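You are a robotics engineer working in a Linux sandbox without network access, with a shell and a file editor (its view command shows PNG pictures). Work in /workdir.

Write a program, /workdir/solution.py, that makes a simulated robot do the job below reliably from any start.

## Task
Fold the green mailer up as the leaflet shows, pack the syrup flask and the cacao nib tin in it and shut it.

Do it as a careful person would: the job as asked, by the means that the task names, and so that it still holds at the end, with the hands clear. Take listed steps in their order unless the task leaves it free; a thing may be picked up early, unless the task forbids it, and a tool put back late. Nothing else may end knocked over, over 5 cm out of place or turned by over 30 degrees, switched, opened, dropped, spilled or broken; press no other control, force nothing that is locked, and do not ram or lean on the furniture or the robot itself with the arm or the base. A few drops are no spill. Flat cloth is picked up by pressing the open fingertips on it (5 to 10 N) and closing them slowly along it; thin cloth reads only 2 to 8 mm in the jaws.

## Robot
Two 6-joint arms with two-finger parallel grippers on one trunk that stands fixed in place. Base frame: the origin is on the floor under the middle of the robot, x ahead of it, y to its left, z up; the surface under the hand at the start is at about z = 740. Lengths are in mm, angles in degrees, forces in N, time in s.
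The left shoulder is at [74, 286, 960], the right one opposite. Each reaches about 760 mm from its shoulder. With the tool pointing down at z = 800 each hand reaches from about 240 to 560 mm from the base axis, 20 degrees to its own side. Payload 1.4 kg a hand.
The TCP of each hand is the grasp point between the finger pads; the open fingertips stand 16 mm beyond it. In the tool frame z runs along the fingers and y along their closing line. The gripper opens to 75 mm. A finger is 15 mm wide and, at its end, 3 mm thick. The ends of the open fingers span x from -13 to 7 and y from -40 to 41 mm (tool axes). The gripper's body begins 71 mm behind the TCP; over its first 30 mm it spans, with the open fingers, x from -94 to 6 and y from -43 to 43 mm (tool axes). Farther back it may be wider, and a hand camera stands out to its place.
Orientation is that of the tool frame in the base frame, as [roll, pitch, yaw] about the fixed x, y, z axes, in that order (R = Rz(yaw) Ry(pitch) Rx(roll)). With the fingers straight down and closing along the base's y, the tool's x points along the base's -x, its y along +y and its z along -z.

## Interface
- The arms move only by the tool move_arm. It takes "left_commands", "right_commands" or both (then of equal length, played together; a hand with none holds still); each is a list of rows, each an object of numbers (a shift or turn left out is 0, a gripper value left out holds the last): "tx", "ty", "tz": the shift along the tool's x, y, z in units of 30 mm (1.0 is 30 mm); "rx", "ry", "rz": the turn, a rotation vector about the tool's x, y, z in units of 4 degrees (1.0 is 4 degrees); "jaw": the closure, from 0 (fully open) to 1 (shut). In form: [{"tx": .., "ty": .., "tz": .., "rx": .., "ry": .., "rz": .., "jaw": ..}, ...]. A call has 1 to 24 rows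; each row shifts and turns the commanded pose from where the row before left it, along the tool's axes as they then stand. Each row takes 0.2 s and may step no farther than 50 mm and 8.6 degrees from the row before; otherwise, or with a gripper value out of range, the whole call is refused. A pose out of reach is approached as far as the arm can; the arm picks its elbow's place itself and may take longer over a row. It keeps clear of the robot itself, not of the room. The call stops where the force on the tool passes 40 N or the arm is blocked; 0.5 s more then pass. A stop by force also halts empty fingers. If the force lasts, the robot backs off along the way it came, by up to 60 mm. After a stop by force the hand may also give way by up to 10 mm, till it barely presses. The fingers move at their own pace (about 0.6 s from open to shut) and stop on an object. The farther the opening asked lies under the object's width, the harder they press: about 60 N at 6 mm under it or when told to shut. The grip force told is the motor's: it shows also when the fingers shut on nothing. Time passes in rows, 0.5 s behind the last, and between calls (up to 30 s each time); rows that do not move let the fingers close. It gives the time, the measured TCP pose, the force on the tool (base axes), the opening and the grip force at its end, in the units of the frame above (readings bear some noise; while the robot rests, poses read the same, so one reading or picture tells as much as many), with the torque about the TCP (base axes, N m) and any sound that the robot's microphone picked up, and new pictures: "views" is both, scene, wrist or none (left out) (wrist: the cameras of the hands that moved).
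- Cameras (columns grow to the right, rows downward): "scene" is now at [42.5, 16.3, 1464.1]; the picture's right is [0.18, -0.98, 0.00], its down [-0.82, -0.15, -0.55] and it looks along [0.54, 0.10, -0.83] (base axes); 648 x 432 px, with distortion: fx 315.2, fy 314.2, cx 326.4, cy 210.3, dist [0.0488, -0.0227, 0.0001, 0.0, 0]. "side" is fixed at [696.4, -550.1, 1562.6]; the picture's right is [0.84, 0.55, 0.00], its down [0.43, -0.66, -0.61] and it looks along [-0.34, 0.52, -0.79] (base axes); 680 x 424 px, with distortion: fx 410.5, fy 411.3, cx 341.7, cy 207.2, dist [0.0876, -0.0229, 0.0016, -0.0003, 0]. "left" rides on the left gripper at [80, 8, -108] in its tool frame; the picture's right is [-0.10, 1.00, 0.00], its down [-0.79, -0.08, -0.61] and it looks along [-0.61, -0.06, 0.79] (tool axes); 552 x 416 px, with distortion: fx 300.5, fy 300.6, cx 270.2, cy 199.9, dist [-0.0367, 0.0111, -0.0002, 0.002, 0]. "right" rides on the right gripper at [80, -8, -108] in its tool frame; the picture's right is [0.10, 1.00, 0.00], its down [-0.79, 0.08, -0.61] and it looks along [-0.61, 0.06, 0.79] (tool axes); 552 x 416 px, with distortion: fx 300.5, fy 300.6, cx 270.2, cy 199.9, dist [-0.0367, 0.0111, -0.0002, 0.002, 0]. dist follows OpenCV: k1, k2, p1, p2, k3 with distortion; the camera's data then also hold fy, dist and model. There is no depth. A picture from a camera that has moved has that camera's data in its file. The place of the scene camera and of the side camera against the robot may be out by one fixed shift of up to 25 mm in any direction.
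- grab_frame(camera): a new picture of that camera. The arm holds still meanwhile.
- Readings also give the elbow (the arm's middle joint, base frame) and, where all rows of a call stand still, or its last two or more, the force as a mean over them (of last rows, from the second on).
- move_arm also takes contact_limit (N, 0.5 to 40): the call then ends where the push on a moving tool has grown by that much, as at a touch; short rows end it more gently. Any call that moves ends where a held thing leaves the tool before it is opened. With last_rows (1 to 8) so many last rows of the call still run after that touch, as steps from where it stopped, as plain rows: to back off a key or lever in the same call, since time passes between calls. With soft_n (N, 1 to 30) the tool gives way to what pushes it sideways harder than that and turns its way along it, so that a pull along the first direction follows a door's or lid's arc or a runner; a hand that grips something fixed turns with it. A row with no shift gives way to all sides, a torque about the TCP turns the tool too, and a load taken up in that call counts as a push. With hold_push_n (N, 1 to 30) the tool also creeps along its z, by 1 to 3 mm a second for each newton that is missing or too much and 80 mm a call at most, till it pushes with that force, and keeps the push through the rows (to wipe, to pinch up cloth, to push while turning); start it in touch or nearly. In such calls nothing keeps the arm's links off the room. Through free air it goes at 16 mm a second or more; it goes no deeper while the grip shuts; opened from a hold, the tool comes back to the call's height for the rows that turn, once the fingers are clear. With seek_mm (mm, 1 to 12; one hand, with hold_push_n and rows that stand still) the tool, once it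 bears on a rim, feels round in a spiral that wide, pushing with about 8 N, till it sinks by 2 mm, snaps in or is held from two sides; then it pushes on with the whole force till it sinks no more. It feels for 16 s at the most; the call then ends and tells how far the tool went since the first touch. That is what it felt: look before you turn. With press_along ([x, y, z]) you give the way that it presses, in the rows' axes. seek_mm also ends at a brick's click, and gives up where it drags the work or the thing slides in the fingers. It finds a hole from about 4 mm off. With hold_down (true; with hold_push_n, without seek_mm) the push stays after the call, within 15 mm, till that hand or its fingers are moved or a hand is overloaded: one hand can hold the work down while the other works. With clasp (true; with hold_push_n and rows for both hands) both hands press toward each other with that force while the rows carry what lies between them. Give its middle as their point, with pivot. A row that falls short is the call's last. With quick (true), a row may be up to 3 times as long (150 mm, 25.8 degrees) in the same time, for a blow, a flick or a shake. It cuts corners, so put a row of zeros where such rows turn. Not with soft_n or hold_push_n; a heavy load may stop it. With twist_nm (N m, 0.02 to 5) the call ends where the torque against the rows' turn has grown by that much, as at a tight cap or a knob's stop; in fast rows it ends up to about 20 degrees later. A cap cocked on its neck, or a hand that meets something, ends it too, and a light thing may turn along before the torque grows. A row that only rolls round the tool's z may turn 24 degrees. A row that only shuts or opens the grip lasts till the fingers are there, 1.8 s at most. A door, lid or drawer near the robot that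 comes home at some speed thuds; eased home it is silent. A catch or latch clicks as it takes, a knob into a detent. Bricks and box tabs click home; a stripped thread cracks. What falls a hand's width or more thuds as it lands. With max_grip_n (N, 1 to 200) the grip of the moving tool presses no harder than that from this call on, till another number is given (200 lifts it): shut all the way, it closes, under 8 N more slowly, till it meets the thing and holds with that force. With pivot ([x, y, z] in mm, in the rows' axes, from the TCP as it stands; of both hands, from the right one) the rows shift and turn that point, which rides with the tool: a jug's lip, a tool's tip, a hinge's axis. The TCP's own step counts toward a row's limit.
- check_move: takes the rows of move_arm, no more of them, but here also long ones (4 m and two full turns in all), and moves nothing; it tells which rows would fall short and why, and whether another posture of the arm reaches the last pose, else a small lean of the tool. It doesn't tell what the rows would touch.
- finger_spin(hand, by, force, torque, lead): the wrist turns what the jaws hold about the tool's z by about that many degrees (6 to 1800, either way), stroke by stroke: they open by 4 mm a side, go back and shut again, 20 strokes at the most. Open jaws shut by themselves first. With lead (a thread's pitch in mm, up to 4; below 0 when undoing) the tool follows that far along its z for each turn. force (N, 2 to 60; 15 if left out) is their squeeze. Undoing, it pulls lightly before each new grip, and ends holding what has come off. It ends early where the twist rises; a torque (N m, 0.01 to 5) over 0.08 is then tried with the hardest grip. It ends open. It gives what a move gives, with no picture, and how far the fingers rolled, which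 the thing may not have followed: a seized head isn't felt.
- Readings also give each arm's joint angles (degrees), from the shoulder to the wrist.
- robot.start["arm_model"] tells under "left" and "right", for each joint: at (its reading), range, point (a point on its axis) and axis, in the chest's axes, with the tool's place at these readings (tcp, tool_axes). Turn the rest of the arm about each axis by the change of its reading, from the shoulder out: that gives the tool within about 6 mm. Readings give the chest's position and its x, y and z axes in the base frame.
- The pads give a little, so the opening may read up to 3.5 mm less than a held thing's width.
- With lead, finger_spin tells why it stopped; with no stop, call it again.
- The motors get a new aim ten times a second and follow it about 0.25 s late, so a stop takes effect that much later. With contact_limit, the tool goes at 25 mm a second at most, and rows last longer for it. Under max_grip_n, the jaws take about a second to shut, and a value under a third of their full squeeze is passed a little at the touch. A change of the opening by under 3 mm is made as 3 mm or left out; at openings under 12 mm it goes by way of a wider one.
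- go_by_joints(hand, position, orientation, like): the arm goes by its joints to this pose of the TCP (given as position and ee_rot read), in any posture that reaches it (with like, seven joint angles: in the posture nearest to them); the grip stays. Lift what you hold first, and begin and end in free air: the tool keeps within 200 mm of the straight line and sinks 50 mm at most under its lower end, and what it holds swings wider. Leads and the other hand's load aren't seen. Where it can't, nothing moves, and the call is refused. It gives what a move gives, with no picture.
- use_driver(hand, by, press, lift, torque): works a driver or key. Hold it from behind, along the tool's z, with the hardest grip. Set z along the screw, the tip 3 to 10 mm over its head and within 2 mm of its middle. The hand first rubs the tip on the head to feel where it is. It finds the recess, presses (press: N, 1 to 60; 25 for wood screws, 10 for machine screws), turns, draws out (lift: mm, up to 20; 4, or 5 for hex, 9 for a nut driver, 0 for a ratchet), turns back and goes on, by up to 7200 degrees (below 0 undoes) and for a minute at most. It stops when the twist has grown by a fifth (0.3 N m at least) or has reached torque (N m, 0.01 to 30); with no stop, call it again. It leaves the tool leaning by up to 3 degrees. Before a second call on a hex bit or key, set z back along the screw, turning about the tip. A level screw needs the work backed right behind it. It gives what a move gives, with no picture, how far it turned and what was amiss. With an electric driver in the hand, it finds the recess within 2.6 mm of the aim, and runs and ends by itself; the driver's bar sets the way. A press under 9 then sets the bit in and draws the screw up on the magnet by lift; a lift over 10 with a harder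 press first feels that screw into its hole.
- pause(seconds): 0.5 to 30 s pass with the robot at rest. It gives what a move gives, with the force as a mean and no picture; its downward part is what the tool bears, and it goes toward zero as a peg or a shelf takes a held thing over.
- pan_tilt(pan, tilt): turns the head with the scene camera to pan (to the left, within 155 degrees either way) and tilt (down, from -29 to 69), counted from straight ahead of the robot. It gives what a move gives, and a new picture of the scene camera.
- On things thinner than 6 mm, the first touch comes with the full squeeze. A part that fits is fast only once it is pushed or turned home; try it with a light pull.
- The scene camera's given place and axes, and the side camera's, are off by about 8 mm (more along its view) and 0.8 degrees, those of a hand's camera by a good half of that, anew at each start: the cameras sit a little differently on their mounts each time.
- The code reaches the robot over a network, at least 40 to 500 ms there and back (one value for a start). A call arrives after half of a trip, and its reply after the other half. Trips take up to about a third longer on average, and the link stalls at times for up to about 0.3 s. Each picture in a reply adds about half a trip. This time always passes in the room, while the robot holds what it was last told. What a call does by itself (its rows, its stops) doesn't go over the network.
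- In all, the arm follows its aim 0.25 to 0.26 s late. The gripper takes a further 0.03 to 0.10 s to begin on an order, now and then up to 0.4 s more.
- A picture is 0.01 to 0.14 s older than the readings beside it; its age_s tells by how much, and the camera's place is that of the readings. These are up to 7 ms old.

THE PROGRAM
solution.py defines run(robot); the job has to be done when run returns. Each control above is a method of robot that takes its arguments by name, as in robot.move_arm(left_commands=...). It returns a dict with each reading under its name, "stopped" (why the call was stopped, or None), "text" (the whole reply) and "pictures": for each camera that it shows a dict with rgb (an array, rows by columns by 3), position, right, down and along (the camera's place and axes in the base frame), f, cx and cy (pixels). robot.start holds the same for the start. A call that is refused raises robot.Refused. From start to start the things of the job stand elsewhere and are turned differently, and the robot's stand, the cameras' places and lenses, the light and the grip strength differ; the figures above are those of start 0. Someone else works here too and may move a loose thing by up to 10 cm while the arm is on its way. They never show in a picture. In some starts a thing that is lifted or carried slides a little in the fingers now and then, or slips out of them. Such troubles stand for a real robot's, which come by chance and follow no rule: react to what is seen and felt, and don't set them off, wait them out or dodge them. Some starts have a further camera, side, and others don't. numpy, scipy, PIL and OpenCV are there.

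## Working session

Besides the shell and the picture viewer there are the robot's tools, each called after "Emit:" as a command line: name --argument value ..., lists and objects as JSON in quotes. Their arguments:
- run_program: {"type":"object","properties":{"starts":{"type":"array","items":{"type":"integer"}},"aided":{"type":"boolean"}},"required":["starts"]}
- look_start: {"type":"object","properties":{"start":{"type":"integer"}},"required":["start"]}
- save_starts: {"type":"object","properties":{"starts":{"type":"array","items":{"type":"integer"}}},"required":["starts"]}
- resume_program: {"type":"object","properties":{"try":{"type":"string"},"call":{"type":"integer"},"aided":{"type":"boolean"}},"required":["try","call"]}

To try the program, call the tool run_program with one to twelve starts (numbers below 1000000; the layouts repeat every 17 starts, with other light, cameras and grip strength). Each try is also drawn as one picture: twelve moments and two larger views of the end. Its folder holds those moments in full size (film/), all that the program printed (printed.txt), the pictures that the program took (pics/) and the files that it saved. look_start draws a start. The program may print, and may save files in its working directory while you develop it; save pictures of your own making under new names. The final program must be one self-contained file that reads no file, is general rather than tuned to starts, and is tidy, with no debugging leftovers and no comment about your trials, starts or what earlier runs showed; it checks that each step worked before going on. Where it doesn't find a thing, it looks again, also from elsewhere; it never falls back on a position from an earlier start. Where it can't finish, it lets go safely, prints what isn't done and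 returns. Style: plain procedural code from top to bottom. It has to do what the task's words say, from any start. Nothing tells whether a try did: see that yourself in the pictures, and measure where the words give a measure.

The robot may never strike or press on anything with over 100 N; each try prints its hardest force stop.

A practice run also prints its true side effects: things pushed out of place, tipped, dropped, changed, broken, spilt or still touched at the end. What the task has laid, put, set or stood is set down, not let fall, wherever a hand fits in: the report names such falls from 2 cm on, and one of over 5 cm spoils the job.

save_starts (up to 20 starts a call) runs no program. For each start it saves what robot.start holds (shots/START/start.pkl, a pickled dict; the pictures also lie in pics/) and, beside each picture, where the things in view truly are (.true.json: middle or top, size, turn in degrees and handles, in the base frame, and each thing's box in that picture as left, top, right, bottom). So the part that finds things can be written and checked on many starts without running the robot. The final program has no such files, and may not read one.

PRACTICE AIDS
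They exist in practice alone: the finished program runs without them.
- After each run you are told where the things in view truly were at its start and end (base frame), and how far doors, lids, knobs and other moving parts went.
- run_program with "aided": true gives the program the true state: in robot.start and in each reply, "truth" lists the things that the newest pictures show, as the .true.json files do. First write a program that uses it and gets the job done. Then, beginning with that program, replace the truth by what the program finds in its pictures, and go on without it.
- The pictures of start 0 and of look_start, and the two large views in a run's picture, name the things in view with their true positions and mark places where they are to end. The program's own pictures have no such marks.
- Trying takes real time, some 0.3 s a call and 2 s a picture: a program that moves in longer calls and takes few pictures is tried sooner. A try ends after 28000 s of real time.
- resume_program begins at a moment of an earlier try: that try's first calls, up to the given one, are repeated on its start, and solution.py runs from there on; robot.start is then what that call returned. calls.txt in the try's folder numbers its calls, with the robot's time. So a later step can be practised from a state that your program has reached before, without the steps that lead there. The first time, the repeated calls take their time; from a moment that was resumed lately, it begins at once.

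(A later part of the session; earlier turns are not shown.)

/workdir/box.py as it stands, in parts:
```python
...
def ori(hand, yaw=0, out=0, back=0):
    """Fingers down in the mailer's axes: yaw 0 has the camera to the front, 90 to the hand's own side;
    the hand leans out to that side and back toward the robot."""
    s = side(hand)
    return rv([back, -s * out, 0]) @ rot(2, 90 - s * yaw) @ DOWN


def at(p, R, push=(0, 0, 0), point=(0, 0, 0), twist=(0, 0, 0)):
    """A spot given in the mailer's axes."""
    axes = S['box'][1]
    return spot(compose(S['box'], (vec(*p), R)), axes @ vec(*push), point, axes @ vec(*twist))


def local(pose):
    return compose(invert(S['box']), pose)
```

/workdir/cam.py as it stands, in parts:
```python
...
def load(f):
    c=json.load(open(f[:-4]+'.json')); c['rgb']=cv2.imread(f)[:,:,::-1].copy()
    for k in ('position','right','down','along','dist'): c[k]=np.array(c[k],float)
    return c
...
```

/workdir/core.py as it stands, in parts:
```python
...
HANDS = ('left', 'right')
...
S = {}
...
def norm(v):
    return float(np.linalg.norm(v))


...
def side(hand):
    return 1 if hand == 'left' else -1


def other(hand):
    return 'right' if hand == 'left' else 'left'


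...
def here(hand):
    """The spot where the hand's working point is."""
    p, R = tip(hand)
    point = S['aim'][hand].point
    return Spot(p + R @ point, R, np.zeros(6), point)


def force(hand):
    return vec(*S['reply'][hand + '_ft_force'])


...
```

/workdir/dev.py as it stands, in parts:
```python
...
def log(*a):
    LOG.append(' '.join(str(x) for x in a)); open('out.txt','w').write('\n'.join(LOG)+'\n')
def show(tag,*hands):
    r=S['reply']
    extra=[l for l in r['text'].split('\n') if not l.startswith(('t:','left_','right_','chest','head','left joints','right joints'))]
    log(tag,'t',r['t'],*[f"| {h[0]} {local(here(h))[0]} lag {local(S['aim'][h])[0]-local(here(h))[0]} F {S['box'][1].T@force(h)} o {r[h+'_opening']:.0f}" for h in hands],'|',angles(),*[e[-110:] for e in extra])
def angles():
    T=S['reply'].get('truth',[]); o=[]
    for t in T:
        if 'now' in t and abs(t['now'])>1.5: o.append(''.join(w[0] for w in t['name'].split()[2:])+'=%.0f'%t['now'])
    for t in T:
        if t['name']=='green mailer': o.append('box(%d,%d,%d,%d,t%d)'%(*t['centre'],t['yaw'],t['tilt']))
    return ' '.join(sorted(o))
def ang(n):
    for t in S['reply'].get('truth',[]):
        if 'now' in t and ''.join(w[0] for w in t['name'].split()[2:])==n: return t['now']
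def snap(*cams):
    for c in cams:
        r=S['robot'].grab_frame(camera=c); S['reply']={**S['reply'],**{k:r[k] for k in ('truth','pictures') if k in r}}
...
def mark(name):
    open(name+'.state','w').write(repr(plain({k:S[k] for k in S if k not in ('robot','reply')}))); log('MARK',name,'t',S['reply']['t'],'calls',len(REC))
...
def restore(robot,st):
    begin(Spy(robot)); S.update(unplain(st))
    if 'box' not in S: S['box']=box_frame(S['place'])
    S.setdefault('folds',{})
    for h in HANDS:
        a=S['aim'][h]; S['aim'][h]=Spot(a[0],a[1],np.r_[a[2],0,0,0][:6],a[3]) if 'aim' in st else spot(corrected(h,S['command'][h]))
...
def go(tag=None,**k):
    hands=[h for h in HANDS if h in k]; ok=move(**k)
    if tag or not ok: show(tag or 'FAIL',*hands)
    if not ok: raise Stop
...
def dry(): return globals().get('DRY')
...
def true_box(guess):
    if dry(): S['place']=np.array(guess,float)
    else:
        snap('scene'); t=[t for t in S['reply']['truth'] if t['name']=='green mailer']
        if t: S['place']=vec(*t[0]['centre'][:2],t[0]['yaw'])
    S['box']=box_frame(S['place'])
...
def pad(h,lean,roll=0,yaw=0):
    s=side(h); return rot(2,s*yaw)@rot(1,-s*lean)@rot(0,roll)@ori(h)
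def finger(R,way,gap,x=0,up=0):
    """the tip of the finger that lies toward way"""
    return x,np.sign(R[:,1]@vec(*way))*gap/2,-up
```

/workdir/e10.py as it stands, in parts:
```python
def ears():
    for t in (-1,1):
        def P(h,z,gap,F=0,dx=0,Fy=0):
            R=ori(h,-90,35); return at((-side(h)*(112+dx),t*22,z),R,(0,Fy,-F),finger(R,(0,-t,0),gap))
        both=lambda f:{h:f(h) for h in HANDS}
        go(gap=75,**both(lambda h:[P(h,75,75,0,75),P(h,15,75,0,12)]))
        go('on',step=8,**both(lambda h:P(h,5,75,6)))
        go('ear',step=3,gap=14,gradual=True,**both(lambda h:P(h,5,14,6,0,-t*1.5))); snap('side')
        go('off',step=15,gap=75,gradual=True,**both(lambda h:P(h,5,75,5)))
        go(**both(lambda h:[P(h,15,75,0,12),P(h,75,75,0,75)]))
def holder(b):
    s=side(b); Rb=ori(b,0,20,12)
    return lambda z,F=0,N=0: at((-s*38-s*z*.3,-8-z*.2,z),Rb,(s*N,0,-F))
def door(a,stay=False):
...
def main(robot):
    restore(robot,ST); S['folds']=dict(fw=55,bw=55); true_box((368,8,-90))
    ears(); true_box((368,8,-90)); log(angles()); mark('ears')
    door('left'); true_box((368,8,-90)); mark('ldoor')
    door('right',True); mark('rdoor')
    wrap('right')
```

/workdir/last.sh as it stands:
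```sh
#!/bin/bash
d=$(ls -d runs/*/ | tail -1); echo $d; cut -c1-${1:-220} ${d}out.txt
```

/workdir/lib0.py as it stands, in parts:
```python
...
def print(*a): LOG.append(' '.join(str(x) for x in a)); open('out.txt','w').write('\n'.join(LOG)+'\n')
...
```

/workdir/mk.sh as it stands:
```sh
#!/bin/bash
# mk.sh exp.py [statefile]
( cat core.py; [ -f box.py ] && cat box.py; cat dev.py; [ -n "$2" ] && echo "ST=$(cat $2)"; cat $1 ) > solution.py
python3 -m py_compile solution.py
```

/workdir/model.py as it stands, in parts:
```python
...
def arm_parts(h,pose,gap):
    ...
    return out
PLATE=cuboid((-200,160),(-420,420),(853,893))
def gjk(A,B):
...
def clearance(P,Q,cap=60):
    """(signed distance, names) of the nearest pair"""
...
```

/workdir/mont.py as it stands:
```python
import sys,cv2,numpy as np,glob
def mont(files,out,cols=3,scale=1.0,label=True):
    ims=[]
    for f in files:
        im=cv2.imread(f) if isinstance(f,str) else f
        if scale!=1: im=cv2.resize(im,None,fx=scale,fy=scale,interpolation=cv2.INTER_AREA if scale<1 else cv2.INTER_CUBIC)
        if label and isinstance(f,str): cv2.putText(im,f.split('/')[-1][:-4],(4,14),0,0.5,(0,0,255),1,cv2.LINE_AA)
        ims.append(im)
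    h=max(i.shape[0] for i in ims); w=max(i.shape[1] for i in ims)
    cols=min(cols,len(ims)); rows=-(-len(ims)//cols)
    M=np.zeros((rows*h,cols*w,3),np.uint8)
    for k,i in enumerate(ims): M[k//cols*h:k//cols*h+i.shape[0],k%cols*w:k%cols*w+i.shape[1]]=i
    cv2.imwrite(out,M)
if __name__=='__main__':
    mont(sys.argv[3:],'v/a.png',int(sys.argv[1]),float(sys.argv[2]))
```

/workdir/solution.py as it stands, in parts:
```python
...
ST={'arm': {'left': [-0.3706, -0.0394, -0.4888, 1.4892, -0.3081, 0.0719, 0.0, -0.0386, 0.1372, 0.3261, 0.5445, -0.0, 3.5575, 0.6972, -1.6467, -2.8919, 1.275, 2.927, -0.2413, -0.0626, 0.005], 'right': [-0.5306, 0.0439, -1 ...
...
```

```bash
cd /workdir && tail -24 runs/028_start1/solution.py | cut -c1-240 | grep -v '^ST='; cut -c1-200 runs/027_start1/out.txt | tail -14; ls runs/028_start1/pics runs/029_start1/pics | grep png
```

```text
def dry(): return globals().get('DRY')
def true_place(guess):
    if dry(): S['place']=np.array(guess,float)
    else: snap('scene'); S['place']=truth_place(S['reply'])
    S['box']=box_frame(S['place'])
def tilted(edge,y,yaw,angle):
    R=rot(2,yaw)@rot(0,-angle); return vec(*edge)-R@vec(0,y,0),R
def main(robot):
    restore(robot,ST); snap('scene'); a='right'; b=other(a); s=-side(a)
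    RB=rot(0,90)@ori(b,90,10); GB=(vec(-s*33,-56.5,CARD/2),RB)
    def hang(x,h,beta,F=0,M=0,yaw=-52,y=0):
        S['box']=tilted((x,y,TABLE+h),56.5,yaw,beta); S['folds']=dict(bw=beta)
        p,R=compose(S['box'],GB); c=vec(x,y,TABLE+h)+S['box'][1]@[-s*33,0,0]
        return spot((c,R),(0,0,-F),R.T@(c-p),M*S['box'][1][:,0])
    def rest(x):
        go(step=15,**{b:[hang(x,0,85,3),hang(x,0,80,0)]}); go('open',gap=70,rest=4,**{b:S['aim'][b]})
        go(gap=0,rest=4,**{b:S['aim'][b]})
    go('shut',gap=0,rest=4,**{b:hang(335,0,85,yaw=-90)})
    go('turn',step=20,**{b:[hang(335,3,75,yaw=-90),hang(320,3,75)]})
    go('over',step=15,**{b:[hang(320,0,85,9,-500),hang(320,0,106,9,-600)]}); S['reply']=robot.pause(seconds=8); show('held',b); rest(320)
    go('over',step=15,**{b:[hang(320,0,85,9,-500),hang(320,0,122,9,-600)]}); rest(320)
    go('over',step=15,**{b:[hang(320,0,85,9,-500),hang(320,0,137,9,-600)]}); snap('side')
    go(step=15,**{b:[hang(320,0,95,3),hang(320,0,92,0)]}); go('open',gap=70,rest=4,**{b:S['aim'][b]}); snap('side'); S['reply']=robot.pause(seconds=10); show('later',b); mark('tipped')
open t 76.7 | r [206.4  12.9   9.2] lag [-0.4 -2.4  2.2] F [-0.6  0.7 -0.7] o 40 | box(356,32,957,-100,t47) row=3
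away t 80.9 | r [420.7  19.  -11.4] lag [-0.5 -0.8  0.3] F [0.4 0.4 1.1] o 40 | box(356,32,957,-100,t47) row=3
MARK handed t 80.9 calls 13
lower t 85.2 | l [-34.2  60.7 -12.9] lag [-0.8 -4.2 12.9] F [-0.5 -1.2 -1.2] o 2 | box(321,0,812,-90,t76) bw=64 fw=6 l=11 row=2
     [63.9, 10.8, None, 6.5]
press t 86.6 | l [-33.3  47.1  -8.8] lag [-1.7  9.4  8.8] F [ -0.5 -15.2  -2. ] o 2 | box(328,0,798,-90,t85) bw=85 fw=6 row=2
     [85.1, 0.4, None, 6.0]
over t 88.2 | l [-33.1  45.5   0.5] lag [-1.9 11.  -0.5] F [ -0.5 -12.9  -2.3] o 2 | box(351,0,796,-90,t107) bw=107 row=2
     [107.0, 0.4, None, -0.8]
back t 90.7 | l [-32.2  45.2   2.4] lag [-2.8 11.3 -2.4] F [-1.1 -4.8 -1. ] o 2 | box(332,0,798,-90,t88) bw=88 row=2
     [88.3, 0.4, None, -1.1]
open t 92.9 | l [-33.1  44.1   2.6] lag [-1.9 12.4 -2.6] F [0.2 0.2 0.3] o 50 | box(350,1,795,-91,t67) bw=67 row=2
     box(350,1,795,-91,t67) bw=67 row=2
MARK tipped t 92.9 calls 22
066_left.png
067_scene.png
084_side.png
088_side.png
055_left.png
056_scene.png
064_side.png
065_scene.png
```

```bash
cd /workdir && cat > t.py <<'E'
import pickle,glob,re
from model import *
for f in sorted(glob.glob('runs/*/rec.pkl')):
    R=pickle.load(open(f,'rb'))
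    for n,k,c,o in R:
        t=o.get('text','')
        if "robot's body" in t:
            l=[x for x in t.split('\n') if "robot's body" in x][0]; h=l.split()[0]
            if h not in c: continue
            P=arm_parts(h,c[h],o[h+'_opening']); P.pop('upper')
            print(f[5:8],l[-75:],clearance(P,{'':PLATE},80),np.round(P['cam'].mean(0)))
E
python3 t.py
```

```text
031 ow 9: the arm would meet the robot's body; short by 4.0 mm and 1.0 degrees) (18.3, 'cam', '') [ 179. -106.  825.]
```

```bash
cd /workdir && sed -i 's/PLATE=cuboid((-200,160),(-420,420),(853,893))/PLATE=cuboid((-200,162),(-420,420),(790,893))/' model.py && python3 - <<'E'
s=open('e10.py').read()
i=s.index('def holder(b):')
new='''def ears():
    for t in (-1,1):
        def P(h,z,gap,F=0,dx=0):
            R=ori(h,-90,35,15*t); return at((-side(h)*(116+dx),t*14,z),R,(0,0,-F),finger(R,(0,-t,0),gap))
        both=lambda f:{h:f(h) for h in HANDS}
        go(gap=75,**both(lambda h:[P(h,80,75,0,70),P(h,24,75,0,0)]))
        go('on',step=8,**both(lambda h:P(h,7,75,6)))
        go('ear',step=4,gap=8,gradual=True,**both(lambda h:P(h,7,8,6))); snap('side')
        go('off',step=15,gap=70,gradual=True,**both(lambda h:P(h,7,70,6)))
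        go(**both(lambda h:[P(h,24,70),P(h,80,70,0,70)])); true_box((368,8,-90)); log(angles())
'''
s=new+s[i:]
s=s.replace("Rb=ori(b,0,20,12)","Rb=ori(b,0,20,0)").replace("-8-z*.2,z)","-5,z)")
s=s.replace("S['folds']=dict(fw=55,bw=55)","S['folds']=dict(fw=70,bw=60)").replace("    door('left'); true_box((368,8,-90)); mark('ldoor')\n","").replace("ears(); true_box((368,8,-90)); log(angles()); mark('ears')","ears(); mark('ears')")
open('e10.py','w').write(s)
E
./mk.sh e10.py runs/030_start1/walls.state && python3 dry.py 3,8,18 | cut -c1-230 | grep -v '\^'
```

```text
1 t4 lr 17 | boxl 4.5 f+1.1 lfe 16 | boxr 4.5 f-1.1 rfe 16
2 t6 lr 3 | table 4.5 f-1.3 l 2 | boxl 1.3 f+1.1 lfe 2 | boxr 1.3 f-1.1 rfe 2
3 t7 lr 3 | table 4.5 f-1.3 l 2 | boxl 1.7 f-1.3 liw 2 | boxr 1.7 f+1.3 riw 2
4 t8 lr 3 | table -0.5 f-1.3 l 0 | boxl -6.5 f+1.1 lfe 1 | boxr -6.5 f-1.1 rfe 1
5 t10 lr 5 | boxl -2.6 f+1.1 lfe 0 | boxr -2.6 f-1.1 rfe 0
    
6 t13 lr 8 | ik 11 r [  9  32 133 -12  58 106] 7 | boxl 4.0 f-1.1 lbe 7 | boxr 4.0 f+1.1 rbe 7
7 t14 lr 4 | table 4.5 f+1.3 l 3 | boxl -6.7 f-1.1 lbe 3 | boxr -6.7 f+1.1 rbe 3
8 t16 lr 3 | ik 10 r [ 11  36 142 -19  63 108] 2 | table 4.5 f+1.3 l 2 | boxl 1.7 f+1.3 liw 2 | boxr 1.7 f-1.3 riw 2
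9 t17 lr 3 | ik 11 r [ 10  36 140 -17  63 107] 0 | table -0.5 f+1.3 l 0 | boxl -7.3 f-1.1 lbe 2 | boxr -7.3 f+1.1 rbe 2
10 t19 lr 5 | ik 11 r [  9  31 134 -12  58 106] 1 | boxl -3.4 f-1.1 lbe 0 | boxr -3.4 f+1.1 rbe 0
    
    MARK ears t 18.8 calls 10
11 t23 lr 16
12 t25 lr 7 | boxl 1.4 f+1.3 lbe 6
13 t28 r 9 | boxl 1.4 f+1.3 lbe 0
14 t30 r 9 | boxl 1.4 f+1.3 lbe 0
15 t33 r 10 | boxl 1.4 f+1.3 lbe 1 | boxr 6.5 f-1.1 riw 9
16 t35 r 5 | table 2.8 f-1.1 r 0 | boxl 1.4 f+1.3 lbe 0 | boxr -0.0 f-1.1 riw 0
17 t37 r 7 | boxl 1.4 f+1.3 lbe 6 | boxr 6.8 f-1.1 riw 6
18 t39 lr 8 | hands 21.4 body f+1.0 7 | cmd 25.5 j5 f+1.2 7 | boxl 1.4 f+1.3 lbe 7 | boxr 5.2 f+1.2 riw 7
19 t43 lr 13 | hands 33.1 body f+1.0 0 | boxl 1.4 f+1.3 lbe 12
    
    MARK rdoor t 42.8 calls 19
20 t44 r 4 | boxl 1.4 f+1.3 lbe 0
21 t47 r 10 | boxl 1.4 f+1.3 lbe 9 | boxr 11.1 f+1.1 riw 9
22 t49 r 3 | boxl 1.4 f+1.3 lbe 2 | boxr 9.5 f-1.1 rbe 2
23 t50 r 5 | boxl 1.4 f+1.3 lbe 4 | boxr 10.5 f-1.1 row 4
24 t52 r 4 | hands 36.8 j5 j5 3 | cmd 28.3 j5 f+1.3 3 | boxl 1.4 f+1.3 lbe 3 | boxr 2.0 f-1.1 rwt 3
    MARK w4 t 52.0 calls 24
25 t54 r 4 | hands 35.3 j5 j5 1 | boxl 1.4 f+1.3 lbe 3 | boxr -0.5 f-1.2 rbe 3
26 t55 r 2 | boxl 1.4 f+1.3 lbe 1 | boxr -2.5 f-1.2 rbe 1
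27 t57 r 7 | boxl 1.4 f+1.3 lbe 0 | boxr -5.9 f+1.1 riw 0
    
    MARK w7 t 57.0 calls 27
```

```bash
cd /workdir && python3 - <<'E'
s=open('e10.py').read()
i=s.index('def holder(b):')
new='''def ears():
    for t in (-1,1):
        def P(h,z,gap,F=0,dx=0,y=17):
            R=ori(h,-90,25,9*t); return at((-side(h)*(116+dx),t*y,z),R,(0,0,-F),finger(R,(0,-t,0),gap))
        both=lambda f:{h:f(h) for h in HANDS}
        go(gap=75,**both(lambda h:[P(h,85,75,0,60,36),P(h,26,75,0,0,36),P(h,18,75)]))
        go('on',step=8,**both(lambda h:P(h,6,75,6)))
        go('ear',step=4,gap=8,gradual=True,**both(lambda h:P(h,6,8,6))); snap('side')
        go('off',step=15,gap=75,gradual=True,**both(lambda h:P(h,6,75,6)))
        go(**both(lambda h:[P(h,18,75),P(h,26,75,0,0,36),P(h,85,75,0,60,36)])); true_box((368,8,-90)); log(angles())
'''
s=new+s[i:]
open('e10.py','w').write(s)
E
./mk.sh e10.py runs/030_start1/walls.state && python3 dry.py 3,8,18 | cut -c1-230 | grep -v '\^' | head -12
```

```text
1 t4 lr 18 | boxl 7.4 f+1.1 lfe 17 | boxr 7.4 f-1.1 rfe 17
2 t6 lr 3 | ik 11 r [ 15  31 134  17  67 106] 2 | boxl 6.7 f+1.2 lfe 2 | boxr 6.7 f-1.2 rfe 2
3 t7 lr 3 | boxl 10.6 f-1.1 low 2 | boxr 10.6 f+1.1 row 2
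4 t9 lr 3 | ik 11 r [ 15  31 134  17  67 106] 2 | boxl -7.8 f+1.1 lfe 0 | boxr -7.8 f-1.1 rfe 0
5 t11 lr 6 | ik 11 r [ 16  22 138  17  63 107] 2 | boxl 7.0 f+1.2 lfe 0 | boxr 7.0 f-1.2 rfe 0
    
6 t13 lr 9 | ik 11 r [ 13  32 124   4  67 106] 8 | boxl -1.8 f-1.1 lbe 8 | boxr -1.8 f+1.1 rbe 8
7 t15 lr 3 | ik 11 r [ 13  33 125   3  68 106] 0 | boxl -2.1 f-1.2 lbe 2 | boxr -2.1 f+1.2 rbe 2
8 t16 lr 3 | ik 10 r [ 14  33 132   0  71 107] 1 | boxl 10.6 f+1.1 low 2 | boxr 10.6 f-1.1 row 2
9 t17 lr 3 | ik 10 r [ 14  33 132   0  71 107] 0 | boxl -9.8 f-1.1 lbe 1 | boxr -9.8 f+1.1 rbe 1
10 t19 lr 6 | ik 11 r [ 13  34 125   3  69 106] 0 | boxl -2.0 f-1.1 lbe 0 | boxr -2.0 f+1.1 rbe 0
    
```

Emit:
resume_program --try "runs/030_start1" --call 54 --aided true

```text
start 1: the program ran to its end; ended at 184 s after 45 calls; force stops 0; side effects: kit box is still touched; kit box right side is still touched; kit box right inner is still touched; picture: runs/032_start1/film.png
truly, at the start (base frame, mm): green mailer middle [377.0, 31.0, 741.0], turned -87.0 degrees; syrup flask middle [363.0, 335.0, 751.0], turned 62.0 degrees; green mailer inside top [381.0, 31.0, 743.0], turned -87.0 degrees; cacao nib tin middle [369.0, -333.0, 750.0], turned 85.0 degrees; green mailer left outer wall middle [370.0, 159.0, 741.0], turned to -0.0 degrees (shut 90.0, open 0.0); green mailer left wall top middle [368.0, 197.0, 741.0], turned to 0.0 degrees (shut 90.0, open 0.0); green mailer right front ear middle [294.0, -89.0, 741.0], turned to -0.0 degrees (shut 90.0, open 0.0); green mailer left inner wall middle [366.0, 234.0, 741.0], turned to 0.0 degrees (shut 90.0, open 0.0); green mailer right outer wall middle [384.0, -97.0, 741.0], turned to -0.0 degrees (shut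 90.0, open 0.0); green mailer right wall top middle [386.0, -134.0, 741.0], turned to 0.0 degrees (shut 90.0, open 0.0); green mailer left front ear middle [281.0, 141.0, 741.0], turned to -0.0 degrees (shut 90.0, open 0.0); green mailer right inner wall middle [388.0, -172.0, 741.0], turned to 0.0 degrees (shut 90.0, open 0.0); green mailer left back ear middle [460.0, 151.0, 741.0], turned to 0.0 degrees (shut 90.0, open 0.0); green mailer front wall middle [287.0, 26.0, 741.0], turned to 0.0 degrees (shut 90.0, open 0.0); green mailer right back ear middle [473.0, -79.0, 741.0], turned to 0.0 degrees (shut 90.0, open 0.0); green mailer back wall middle [468.0, 36.0, 741.0], turned to -0.0 degrees (shut 90.0, open 0.0)
truly, at the end (base frame, mm): green mailer middle [358.0, 10.0, 741.0], turned -89.0 degrees; syrup flask middle [363.0, 335.0, 751.0], turned 62.0 degrees; green mailer inside top [362.0, 10.0, 743.0], turned -89.0 degrees; cacao nib tin middle [369.0, -333.0, 750.0], turned 85.0 degrees; green mailer right wall top middle [359.0, -54.0, 803.0], turned to 109.4 degrees (shut 90.0, open 0.0); green mailer right outer wall middle [359.0, -70.0, 773.0], turned to 113.0 degrees (shut 90.0, open 0.0); green mailer right inner wall middle [359.0, -31.0, 773.0], turned to 11.0 degrees (shut 90.0, open 0.0); green mailer right back ear middle [428.0, -65.0, 778.0], turned to 125.6 degrees (shut 90.0, open 0.0); green mailer right front ear middle [288.0, -61.0, 775.0], turned to 141.3 degrees (shut 90.0, open 0.0); green mailer left outer wall middle [357.0, 138.0, 742.0], turned to 0.2 degrees (shut 90.0, open 0.0); green mailer front wall middle [276.0, 9.0, 764.0], turned to 40.4 degrees (shut 90.0, open 0.0); green mailer back wall middle [442.0, 11.0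, 764.0], turned to 39.7 degrees (shut 90.0, open 0.0); green mailer left front ear middle [279.0, 124.0, 767.0], turned to 10.8 degrees (shut 90.0, open 0.0); green mailer left back ear middle [437.0, 125.0, 766.0], turned to 9.2 degrees (shut 90.0, open 0.0); green mailer left wall top middle [357.0, 176.0, 742.0], turned to 0.6 degrees (shut 90.0, open 0.0); green mailer left inner wall middle [356.0, 213.0, 743.0], turned to 0.7 degrees (shut 90.0, open 0.0)
truly, parts that move: green mailer left outer wall turns from 90 (shut) to 0 (open) degrees: -0 at the start, -0.8 to 0.3 on the way, 0.2 at the end; green mailer left wall top turns from 90 (shut) to 0 (open) degrees: 0 at the start, 0 to 0.9 on the way, 0.6 at the end; green mailer right front ear turns from 90 (shut) to 0 (open) degrees: -0 at the start, -1.1 to 152.4 on the way, 141.3 at the end; green mailer left inner wall turns from 90 (shut) to 0 (open) degrees: 0 at the start, 0 to 1 on the way, 0.7 at the end; green mailer right outer wall turns from 90 (shut) to 0 (open) degrees: -0 at the start, -0.5 to 125.2 on the way, 113 at the end; green mailer right wall top turns from 90 (shut) to 0 (open) degrees: 0 at the start, 0 to 109.4 on the way, 109.4 at the end; green mailer left front ear turns from 90 (shut) to 0 (open) degrees: -0 at the start, -1.4 to 27.7 on the way, 10.8 at the end; green mailer right inner wall turns from 90 (shut) to 0 (open) degrees: 0 at the start, 0 to 13.9 on the way, 11 at the end
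```

```bash
cd /workdir && ./last.sh 260; ls runs/032_start1/pics | grep png | tr '\n' ' '
```

```text
runs/032_start1/
on t 123.3 | l [-120.7  -22.2    4.4] lag [4.7 5.2 1.6] F [-3.6 -2.3  9.7] o 75 | r [120.4 -20.4   6.3] lag [-4.4  3.4 -0.3] F [2.1 1.1 7.7] o 75 | box(368,7,741,-90,t0) bw=56 fw=71
ear t 124.7 | l [-121.   -34.4    5.8] lag [ 5.  17.4  0.2] F [-4.3 -1.9  7.8] o 11 | r [122.8 -38.9   5.6] lag [-6.8 21.9  0.4] F [ 5.6 -3.6 11.1] o 9 | box(367,7,742,-90,t0) bw=56 fw=96 lfe=28 rfe=21
off t 126.6 | l [-119.9  -27.8    5.3] lag [ 3.9 10.8  0.7] F [-3.8 -0.2  9.8] o 75 | r [122.2 -36.4   6.4] lag [-6.2 19.4 -0.4] F [ 5.6 -0.4 12.7] o 75 | box(371,7,742,-90,t0) bw=56 fw=71 lfe=11 rfe=9
box(372,8,742,-90,t0) fw=71 lfe=11 rfe=9 row=2
on t 133.4 | l [-121.3   15.     4.4] lag [5.3 2.  1.6] F [-1.9 -2.3 10.3] o 75 | r [122.3  14.9   5.4] lag [-6.3  2.1  0.6] F [ 3.2 -1.2  9.7] o 75 | box(367,8,741,-91,t0) lfe=11 rfe=9
ear t 134.8 | l [-122.1   31.7    6.7] lag [  6.1 -14.7  -0.7] F [-0.9  2.2  5.1] o 9 | r [120.7  30.6   8.4] lag [ -4.7 -13.6  -2.4] F [3.  2.3 5.7] o 11 | box(369,9,742,-90,t0) lbe=26 lfe=11 rbe=33 rfe=9
off t 136.7 | l [-124.8   22.4    4.7] lag [ 8.8 -5.4  1.3] F [-2.5 -1.3  6.9] o 75 | r [122.1  17.8   5.5] lag [-6.1 -0.8  0.5] F [ 3.  -2.3  8.9] o 75 | box(358,9,742,-89,t0) bw=66 lbe=11 rbe=14 rfe=9
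box(358,9,742,-89,t0) lbe=11 lfe=11 rbe=14 rfe=9 row=2
MARK ears t 138.8 calls 15
down t 145.6 | l [-40.3  -2.2   8.1] lag [ 0.8 -2.8 -3.1] F [ 1.   2.2 19.5] o 30 | r [244.5   3.7   1.3] lag [-1.5  1.3 -1.3] F [1.  0.1 5.5] o 40 | box(358,9,741,-90,t0) bw=59 fw=70 lbe=9 lfe=11 rbe=14 rfe=9 row=2
lift t 148.2 | r [233.9   0.3  14.6] lag [1.1 4.7 2.6] F [ 2.7 -2.1  0.3] o 40 | box(358,9,741,-90,t0) bw=59 fw=69 lbe=9 lfe=11 rbe=14 rfe=10 riw=3 row=5 rwt=3
off t 150.9 | r [247.    0.7   1.7] lag [-3.   4.3  0.6] F [ 0.8 -0.1  5.5] o 40 | box(358,9,741,-90,t0) bw=59 fw=69 lbe=9 lfe=11 rbe=14 rfe=10 row=5
scoop t 153.7 | r [211.5   2.    3. ] lag [3.5 3.  0.3] F [ 0.6  1.4 -1.4] o 40 | box(358,9,741,-90,t0) bw=59 fw=69 lbe=9 lfe=11 rbe=14 rfe=10 riw=2 row=5 rwt=3
raise t 155.5 | r [181.3   0.8  23.3] lag [-7.8  4.2  5.9] F [ 2.2 -2.2 -1. ] o 75 | box(358,9,741,-90,t0) bw=54 fw=54 lbe=9 lfe=11 rbe=16 rfe=16 riw=9 row=11 rwt=12
raise t 157.8 | r [124.9   5.1  57. ] lag [ 1.5 -0.1 -0.9] F [ 3.4  1.6 -1.4] o 75 | box(358,10,741,-89,t0) bw=32 fw=37 lbe=9 lfe=11 rbe=64 rfe=65 row=62
over t 160.7 | l [-40.4  -2.3   8. ] lag [ 0.9 -2.7 -3. ] F [-4.1  0.1 21.2] o 30 | r [54.3  5.8 57.4] lag [11.  -0.8 -0.6] F [ 3.9 -3.6  3.2] o 75 | box(358,10,741,-89,t0) bw=34 fw=39 lbe=9 lfe=11 rbe=144 rfe=152 row=125
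back t 164.6 | l [-40.3  -1.5   8. ] lag [ 0.8 -3.5 -3. ] F [-0.9  2.2 21. ] o 30 | r [226.6   1.7 102.5] lag [1.4 3.3 2.4] F [-0.5 -0.4 -0.5] o 75 | box(358,10,741,-89,t0) bw=44 fw=55 lbe=9 lfe=11 rbe=76 rfe=80 row=63
box(358,10,741,-89,t0) bw=44 fw=55 lbe=9 lfe=11 rbe=76 rfe=80 row=63
MARK rdoor t 164.6 calls 28
w1 t 169.9 | r [111.5  -1.1  45.5] lag [ 3.5  1.1 -0.5] F [ 1.7  1.9 -0.8] o 56 | box(358,10,741,-89,t0) bw=44 fw=55 lbe=9 lfe=11 rbe=92 rfe=92 row=92 rwt=2
w2 t 171.9 | r [88.5 -2.4 54.9] lag [ 7.5  2.4 -2.9] F [ 1.   3.  -1.2] o 56 | box(358,10,741,-89,t0) bw=45 fw=55 lbe=9 lfe=11 rbe=110 rfe=117 riw=8 row=104 rwt=10
w3 t 174.1 | r [84.4 -4.2 59.6] lag [11.6  4.2 -3.6] F [ 2.6 -4.9  1.6] o 56 | box(358,10,741,-89,t0) bw=44 fw=55 lbe=9 lfe=11 rbe=130 rfe=146 riw=12 row=114 rwt=23
w4 t 176.2 | r [79.2 -2.9 50.4] lag [16.8  2.9  1.6] F [ 2.3 -1.8  2.6] o 56 | box(358,10,741,-89,t0) bw=43 fw=53 lbe=9 lfe=11 rbe=133 rfe=149 riw=12 row=116 rwt=69
MARK w4 t 176.2 calls 37
w5 t 178.2 | r [77.6  2.7 38.4] lag [ 18.4  -2.7 -13.4] F [ 1.  -0.3  4.9] o 40 | box(358,10,741,-89,t0) bw=40 fw=50 lbe=9 lfe=11 rbe=132 rfe=147 riw=10 row=115 rwt=102
w6 t 180.3 | r [70.6  5.1 44.8] lag [ 25.4  -5.1 -22.8] F [-0.2 -0.5 11.9] o 28 | box(358,10,741,-89,t0) bw=40 fw=43 lbe=9 lfe=11 rbe=128 rfe=143 riw=14 row=114 rwt=106
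w7 t 182.6 | r [66.8  5.1 45.4] lag [ 29.2  -5.1 -23.4] F [-2.7 -1.5 10.9] o 28 | box(358,10,741,-89,t0) bw=40 fw=41 lbe=9 lfe=11 rbe=126 rfe=142 riw=11 row=113 rwt=109
box(358,10,741,-89,t0) bw=40 fw=40 lbe=9 lfe=11 rbe=126 rfe=141 riw=11 row=113 rwt=109
MARK w7 t 182.6 calls 45
079_side.png 080_scene.png 085_side.png 088_scene.png 092_side.png 096_scene.png 106_side.png 108_side.png 110_side.png 111_scene.png 114_side.png 116_side.png 119_side.png 121_side.png 123_side.png 126_side.png 127_scene.png 128_right.png 129_left.png 
```

```bash
cd /workdir && cat > crop.py <<'E'
"""crop.py run scale cols names... : side/scene pictures cropped round the box"""
import sys,json,cv2,numpy as np,glob
from mont import mont
run,half,cols=sys.argv[1],int(sys.argv[2]),int(sys.argv[3]); out=[]
for n in sys.argv[4:]:
    f=glob.glob('runs/%s_*/pics/%03d_*.png'%(run,int(n)))[0]; im=cv2.imread(f); g=(im[...,1]>1.15*im[...,2].astype(float))&(im[...,1]>1.15*im[...,0].astype(float))&(im[...,1]>35)
    if 'side' in f or 'scene' in f:
        k,l,st,c=cv2.connectedComponentsWithStats(cv2.dilate(np.uint8(g),np.ones((3,3)))); u,v=c[1+np.argmax(st[1:,4])].astype(int)
        u=min(max(u,half),im.shape[1]-half); v=min(max(v,half),im.shape[0]-half)
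        im=im[v-half:v+half,u-half:u+half]
    im=cv2.resize(im,(420,420) if im.shape[0]==im.shape[1] else (420,316),interpolation=cv2.INTER_CUBIC); im=np.uint8(255*(im/255.)**.7)
    im=cv2.copyMakeBorder(im,0,420-im.shape[0],0,0,0); cv2.putText(im,n,(4,16),0,.6,(0,0,255)); out.append(im)
mont(out,'v/a.png',cols)
E
cat mont.py; python3 crop.py 032 85 3 110 114 119 121 127 129
```

```text
import sys,cv2,numpy as np,glob
def mont(files,out,cols=3,scale=1.0,label=True):
    ims=[]
    for f in files:
        im=cv2.imread(f) if isinstance(f,str) else f
        if scale!=1: im=cv2.resize(im,None,fx=scale,fy=scale,interpolation=cv2.INTER_AREA if scale<1 else cv2.INTER_CUBIC)
        if label and isinstance(f,str): cv2.putText(im,f.split('/')[-1][:-4],(4,14),0,0.5,(0,0,255),1,cv2.LINE_AA)
        ims.append(im)
    h=max(i.shape[0] for i in ims); w=max(i.shape[1] for i in ims)
    cols=min(cols,len(ims)); rows=-(-len(ims)//cols)
    M=np.zeros((rows*h,cols*w,3),np.uint8)
    for k,i in enumerate(ims): M[k//cols*h:k//cols*h+i.shape[0],k%cols*w:k%cols*w+i.shape[1]]=i
    cv2.imwrite(out,M)
if __name__=='__main__':
    mont(sys.argv[3:],'v/a.png',int(sys.argv[1]),float(sys.argv[2]))
```

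View /workdir/v/a.png

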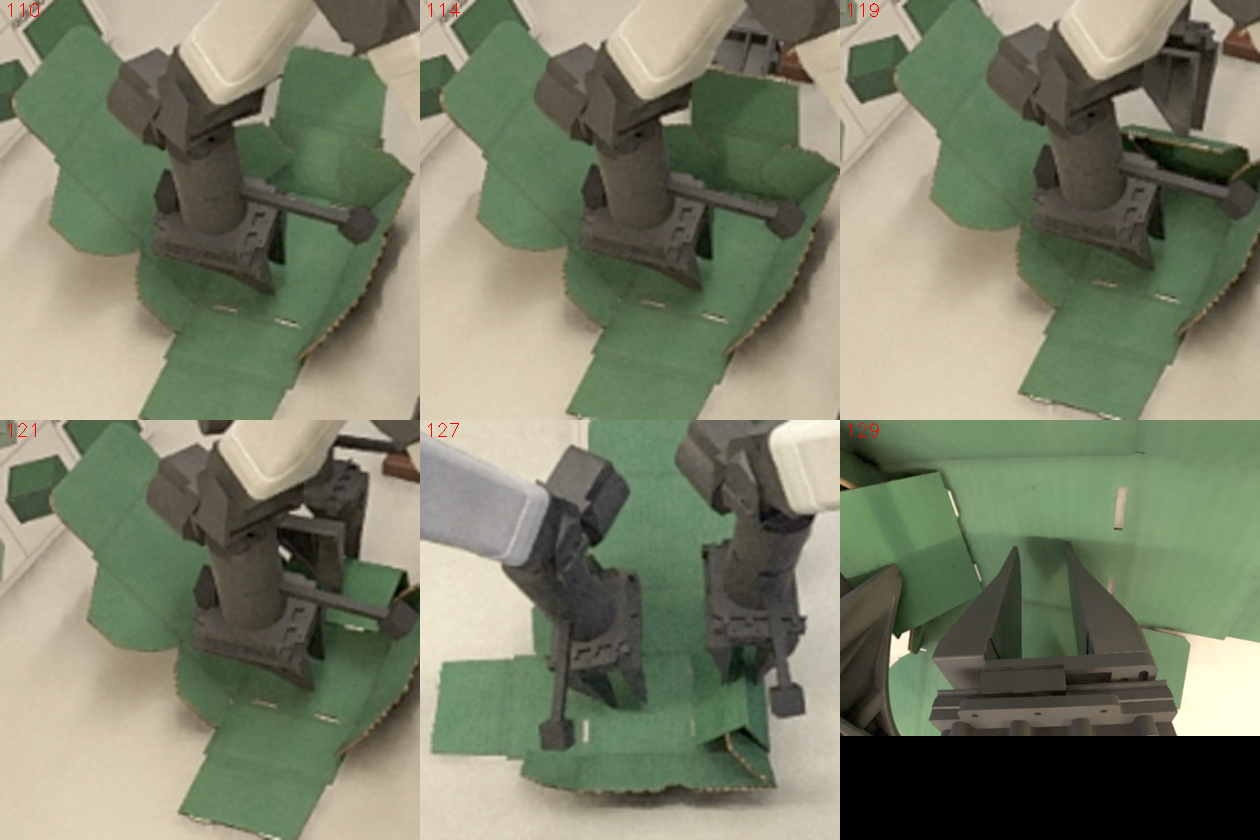

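```bash
cd /workdir
cat > e11.py <<'E'
def main(robot):
    restore(robot,ST); S['folds']=dict(fw=70,bw=56); true_box((368,8,-90)); a='left'; b='right'
    Rb=ori(b,90,30); H=lambda z,F=0: at((60+z*.5,38,z),Rb,(0,0,-F))
    def D(f,lean,F,r=55,off=0):
        c,n=np.cos(np.radians(f)),np.sin(np.radians(f)); S['folds']['fw']=min(f,175); e=3+off
        return at((-30,-56.5-r*c-e*n,1.4+r*n-e*c),ori(a,90,15,lean),(0,F*n,F*c))
    go(gap=0,**{a:[D(70,25,0,150,60),D(70,25,0,50,25)],b:[H(130),H(40)]})
    go('hold',step=15,**{b:[H(8),H(6,20)]})
    go('push',step=12,**{a:[D(70,25,1,50),D(90,25,3),D(115,15,5),D(136,5,7)]})
    for f,F in ((150,10),(165,18),(172,30)):
        go('press',step=12,**{a:D(f,0,F)}); snap('side')
        if not dry() and f>160 and ang('fw') and ang('fw')<145 and F>20: break
    go('back',step=12,**{a:[D(136,5,4),D(115,15,2),D(90,25,0),D(85,25,0,55,15),D(85,25,0,130,30)]}); snap('side','scene'); show('end',a)
E
./mk.sh e11.py runs/030_start1/walls.state && python3 dry.py | cut -c1-230 | grep -v '\^' | head -12
```

```text
1 t4 lr 18 | plate -16.2 body  l 15
2 t7 r 11
3 t10 l 11 | hands -9.0 f+1.4 body 10 | cmd 27.8 body j5 10 | plate 14.0 body  l 0 | boxl 12.2 f+1.1 fw 10
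4 t12 l 2 | hands -14.7 f+1.4 body 1 | cmd 21.6 body j5 1 | boxl 14.2 f+1.1 fw 1
5 t13 l 3 | hands -14.3 body body 2 | cmd 22.7 f-1.4 body 2
6 t15 l 4 | hands -14.1 body body 0 | cmd 24.5 body body 0
7 t20 l 22 | hands -13.8 body body 1 | cmd 24.7 f-1.4 body 5 | plate 27.1 body  l 15
```

```bash
cd /workdir && sed -i 's/Rb=ori(b,90,30); H=lambda z,F=0: at((60+z\*.5,38,z)/Rb=ori(b,90,38); H=lambda z,F=0: at((60+z*.6,38,z)/; s/at((-30,-56.5-r\*c-e\*n,1.4+r\*n-e\*c),ori(a,90,15,lean)/at((-40,-56.5-r*c-e*n,1.4+r*n-e*c),ori(a,90,32,lean)/; s/D(70,25,0,150,60),D(70,25,0,50,25)/at((-60,-95,130),ori(a,90,32,5)),D(70,15,0,50,22)/; s/D(70,25,1,50),D(90,25,3)/D(70,20,1,55),D(90,20,3)/' e11.py && ./mk.sh e11.py runs/030_start1/walls.state && python3 dry.py | cut -c1-230 | grep -v '\^' | head -12
```

```text
1 t4 lr 18 | plate 27.3 body  l 17 | boxl 14.6 f+1.1 fw 17
2 t7 r 11 | boxl 14.6 f+1.1 fw 0 | boxr 13.9 body rbe 10
3 t10 l 11 | plate 32.3 body  l 0 | boxl 9.0 f+1.1 fw 10 | boxr 13.9 body rbe 10
4 t12 l 2 | boxl 10.8 f+1.1 fw 1 | boxr 13.9 body rbe 1
5 t13 l 4 | hands 37.6 f+1.3 f+1.3 3 | boxl 13.5 f+1.1 fw 3 | boxr 13.9 body rbe 3
6 t15 l 5 | hands 36.6 f+1.3 f+1.3 4 | boxl 14.5 f+1.1 fw 4 | boxr 13.9 body rbe 4
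7 t20 l 23 | hands 37.1 f+1.4 f+1.4 0 | plate 26.2 body  l 18 | boxr 13.9 body rbe 22
```

Emit:
resume_program --try "runs/030_start1" --call 54 --aided true

```text
start 1: the program ran to its end; ended at 140 s after 13 calls; force stops 0; side effects: kit box is still touched; picture: runs/033_start1/film.png
truly, at the start (base frame, mm): green mailer middle [377.0, 31.0, 741.0], turned -87.0 degrees; syrup flask middle [363.0, 335.0, 751.0], turned 62.0 degrees; green mailer inside top [381.0, 31.0, 743.0], turned -87.0 degrees; cacao nib tin middle [369.0, -333.0, 750.0], turned 85.0 degrees; green mailer left outer wall middle [370.0, 159.0, 741.0], turned to -0.0 degrees (shut 90.0, open 0.0); green mailer left wall top middle [368.0, 197.0, 741.0], turned to 0.0 degrees (shut 90.0, open 0.0); green mailer right front ear middle [294.0, -89.0, 741.0], turned to -0.0 degrees (shut 90.0, open 0.0); green mailer left inner wall middle [366.0, 234.0, 741.0], turned to 0.0 degrees (shut 90.0, open 0.0); green mailer right outer wall middle [384.0, -97.0, 741.0], turned to -0.0 degrees (shut 90.0, open 0.0); green mailer right wall top middle [386.0, -134.0, 741.0], turned to 0.0 degrees (shut 90.0, open 0.0); green mailer left front ear middle [281.0, 141.0, 741.0], turned to -0.0 degrees (shut 90.0, open 0.0); green mailer right inner wall middle [388.0, -172.0, 741.0], turned to 0.0 degrees (shut 90.0, open 0.0); green mailer left back ear middle [460.0, 151.0, 741.0], turned to 0.0 degrees (shut 90.0, open 0.0); green mailer front wall middle [287.0, 26.0, 741.0], turned to 0.0 degrees (shut 90.0, open 0.0); green mailer right back ear middle [473.0, -79.0, 741.0], turned to 0.0 degrees (shut 90.0, open 0.0); green mailer back wall middle [468.0,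 36.0, 741.0], turned to -0.0 degrees (shut 90.0, open 0.0)
truly, at the end (base frame, mm): green mailer middle [369.0, 8.0, 741.0], turned -90.0 degrees; syrup flask middle [363.0, 335.0, 751.0], turned 62.0 degrees; green mailer inside top [373.0, 8.0, 743.0], turned -90.0 degrees; cacao nib tin middle [369.0, -333.0, 750.0], turned 85.0 degrees; green mailer right back ear middle [443.0, -107.0, 769.0], turned to 1.3 degrees (shut 90.0, open 0.0); green mailer right outer wall middle [369.0, -120.0, 743.0], turned to 2.2 degrees (shut 90.0, open 0.0); green mailer back wall middle [444.0, 8.0, 770.0], turned to 56.0 degrees (shut 90.0, open 0.0); green mailer right wall top middle [369.0, -158.0, 744.0], turned to 1.1 degrees (shut 90.0, open 0.0); green mailer right front ear middle [298.0, -101.0, 776.0], turned to -42.7 degrees (shut 90.0, open 0.0); green mailer front wall middle [314.0, 8.0, 776.0], turned to 93.8 degrees (shut 90.0, open 0.0); green mailer left front ear middle [297.0, 116.0, 776.0], turned to -42.7 degrees (shut 90.0, open 0.0); green mailer right lid wing middle [495.0, -99.0, 844.0], turned to 0.1 degrees (shut 90.0, open 0.0); green mailer right inner wall middle [369.0, -195.0, 747.0], turned to 1.2 degrees (shut 90.0, open 0.0); green mailer lid middle [494.0, 8.0, 844.0], turned to -0.0 degrees (shut 90.0, open 0.0); green mailer left outer wall middle [368.0, 136.0, 742.0], turned to 0.0 degrees (shut 90.0, open 0.0); green mailer left back ear middle [443.0, 123.0, 769.0], turned to 0.2 degrees (shut 90.0, open 0.0)
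truly, parts that move: green mailer left outer wall turns from 90 (shut) to 0 (open) degrees: -0 at the start, -0 to -0 on the way, 0 at the end; green mailer left wall top turns from 90 (shut) to 0 (open) degrees: 0 at the start, 0 to 0.9 on the way, 0.9 at the end; green mailer right front ear turns from 90 (shut) to 0 (open) degrees: -0 at the start, -78.8 to -0 on the way, -42.7 at the end; green mailer left inner wall turns from 90 (shut) to 0 (open) degrees: 0 at the start, 0 to 1 on the way, 1 at the end; green mailer right outer wall turns from 90 (shut) to 0 (open) degrees: -0 at the start, -0 to 2.3 on the way, 2.2 at the end; green mailer right wall top turns from 90 (shut) to 0 (open) degrees: 0 at the start, 0 to 1.1 on the way, 1.1 at the end; green mailer left front ear turns from 90 (shut) to 0 (open) degrees: -0 at the start, -78.8 to -0 on the way, -42.7 at the end; green mailer right inner wall turns from 90 (shut) to 0 (open) degrees: 0 at the start, 0 to 1.2 on the way, 1.2 at the end
```

```bash
cd /workdir && ./last.sh 260
```

```text
runs/033_start1/
hold t 124.7 | r [64.4 40.7  7.5] lag [-0.8 -2.7 -1.5] F [-0.1  1.1 19.8] o 0 | box(368,8,741,-90,t0) bw=56 fw=71 row=2
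push t 127.8 | l [-42.1 -13.   45. ] lag [ 2.1 -6.  -3.2] F [-2.4 -6.   6.5] o 0 | box(369,8,741,-90,t0) bw=56 fw=139 lfe=-7 rfe=-7 row=2
press t 129.0 | l [-41.7  -8.3  39. ] lag [ 1.7 -2.1 -7.5] F [-2.5 -7.3 13. ] o 0 | box(369,8,741,-90,t0) bw=56 fw=146 lfe=-22 rfe=-22 row=2
press t 131.0 | l [-40.1   0.5  24. ] lag [ 0.1 -4.6 -5.5] F [-1.4 -3.7 19.6] o 0 | box(369,8,741,-90,t0) bw=56 fw=161 lfe=-77 rfe=-77 row=2
press t 133.2 | l [-40.7  -2.4  16.9] lag [ 0.7 -0.  -4.9] F [-0.5 -5.8 32.1] o 0 | box(369,8,741,-90,t0) bw=56 fw=162 lfe=-79 rfe=-79 row=2
back t 139.1 | l [ -41.7 -103.1  125.8] lag [1.7 2.4 2.2] F [ 0.   0.7 -0.8] o 0 | box(369,8,741,-90,t0) bw=56 fw=94 lfe=-43 rfe=-43 row=2
end t 139.1 | l [ -41.7 -103.1  125.8] lag [1.7 2.4 2.2] F [ 0.   0.7 -0.8] o 0 | box(369,8,741,-90,t0) bw=56 fw=94 lfe=-43 rfe=-43 row=2
```

```bash
cd /workdir
tail -3 runs/032_start1/calls.txt | cut -c1-120
python3 - <<'E'
s=open('dev.py').read()
if 'def near(' not in s:
    s+='''def near(tag,h,goal,tol=3,tries=3,mask=(1,1,1),**k):
    """move, then shift the command by what is missing"""
    path=goal if isinstance(goal,list) else [goal]; goal=path[-1]; go(**{h:path},**k); bias=np.zeros(3); B=S['box'][1]; n=0
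    for n in range(tries):
        lag=B@(B.T@(goal.p-here(h).p)*mask)
        if norm(lag)<tol or dry(): break
        bias=bias+lag; go(**{h:goal._replace(p=goal.p+bias)})
    log(tag,'t',S['reply']['t'],h[0],local(here(h))[0],'bias',B.T@bias,'F',B.T@force(h),'o%.0f'%S['reply'][h+'_opening'],'|',angles(),*[l for l in S['reply']['text'].split('\\n') if 'sound' in l or 'click' in l])
'''
open('dev.py','w').write(s)
E
cat > e12.py <<'E'
def wrap(a):
    b=other(a); s=-side(a); w='r' if s>0 else 'l'; n=(w+'ow',w+'wt',w+'iw')
    def W(lean,x,z,N=0,T=0,gap=58):
        R=pad(a,lean); return at((s*x,0,z),R,(-s*N,0,-T),finger(R,(s,0,-.5),gap))
    def F(*f): S['folds'].update(zip(n,f))
    F(63,55,3); go('free',gap=58,**{a:[W(0,80,60),W(15,110,110),W(35,175,100)]}); snap('side'); show('rest',a)
    F(80,60,3); go('w1',step=15,**{a:[W(35,150,76),W(35,120,64,1,.5)]})
    F(90,65,5); near('w2',a,W(35,97,52,1.5,1),step=12,mask=(1,0,1)); snap('side')
    F(90,80,20); near('w4',a,W(0,97,52,0,3),step=12,mask=(1,0,1)); snap('side',b); mark('w4')
    F(90,80,60); near('w5',a,W(0,97,25,0,3,40),step=8,gap=40,gradual=True,mask=(1,0,0)); snap('side',b)
    F(90,90,80); near('w6',a,W(0,97,22,0,2,20),step=3,gap=20,gradual=True,mask=(1,0,0)); mark('w6')
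    near('w7',a,W(0,97,22,0,1,10),gap=0,max_grip_n=15,rest=6,mask=(1,0,0)); snap('side','scene',a,b); log(angles()); mark('w7')
    near('w8',a,W(0,97,22,0,1,10),gap=0,max_grip_n=200,rest=6,mask=(1,0,0)); snap('side',b); log(angles())
def main(robot):
    restore(robot,ST); S['folds'].update(fw=45,bw=45,lbe=10,lfe=10)
    wrap('right')
E
./mk.sh e12.py runs/032_start1/w7.state && python3 dry.py | cut -c1-230 | grep -v '\^' | head -30
```

```text
97 183.3 s grab_frame
98 183.7 s grab_frame
99 184.1 s grab_frame
1 t2 r 8 | hands 23.9 j5 j5 1 | cmd 23.3 j5 f+1.4 1
2 t4 r 6
3 t6 r 3 | boxr 13.9 f-1.1 row 2
    w2 t 5.8 r [97.3 -0.1 51.9] bias [0. 0. 0.] F [ 1.5 -0.   1. ] o58 | 
4 t8 r 6 | hands 35.4 j5 j5 5 | boxr 2.8 f-1.1 row 5
    w4 t 7.8 r [96.4  0.9 52.7] bias [0. 0. 0.] F [0. 0. 3.] o58 | 
    MARK w4 t 7.8 calls 4
5 t9 r 4 | hands 34.2 j5 j5 0 | boxr 2.4 f-1.2 row 3
    w5 t 9.4 r [96.4  1.  25.6] bias [0. 0. 0.] F [0. 0. 3.] o40 | 
6 t10 r 1 | boxr 2.4 f-1.2 row 0
    w6 t 10.4 r [96.5  0.7 22.4] bias [0. 0. 0.] F [0. 0. 2.] o20 | 
    MARK w6 t 10.4 calls 6
7 t13 r 7 | boxr -9.2 f+1.2 riw 0
    w7 t 12.6 r [96.8  0.3 22.2] bias [0. 0. 0.] F [0. 0. 1.] o0 | 
    
    MARK w7 t 12.6 calls 7
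8 t15 r 7 | boxr -9.2 f+1.2 riw 0
    w8 t 14.8 r [96.8  0.3 22.2] bias [0. 0. 0.] F [0. 0. 1.] o0 | 
    
```

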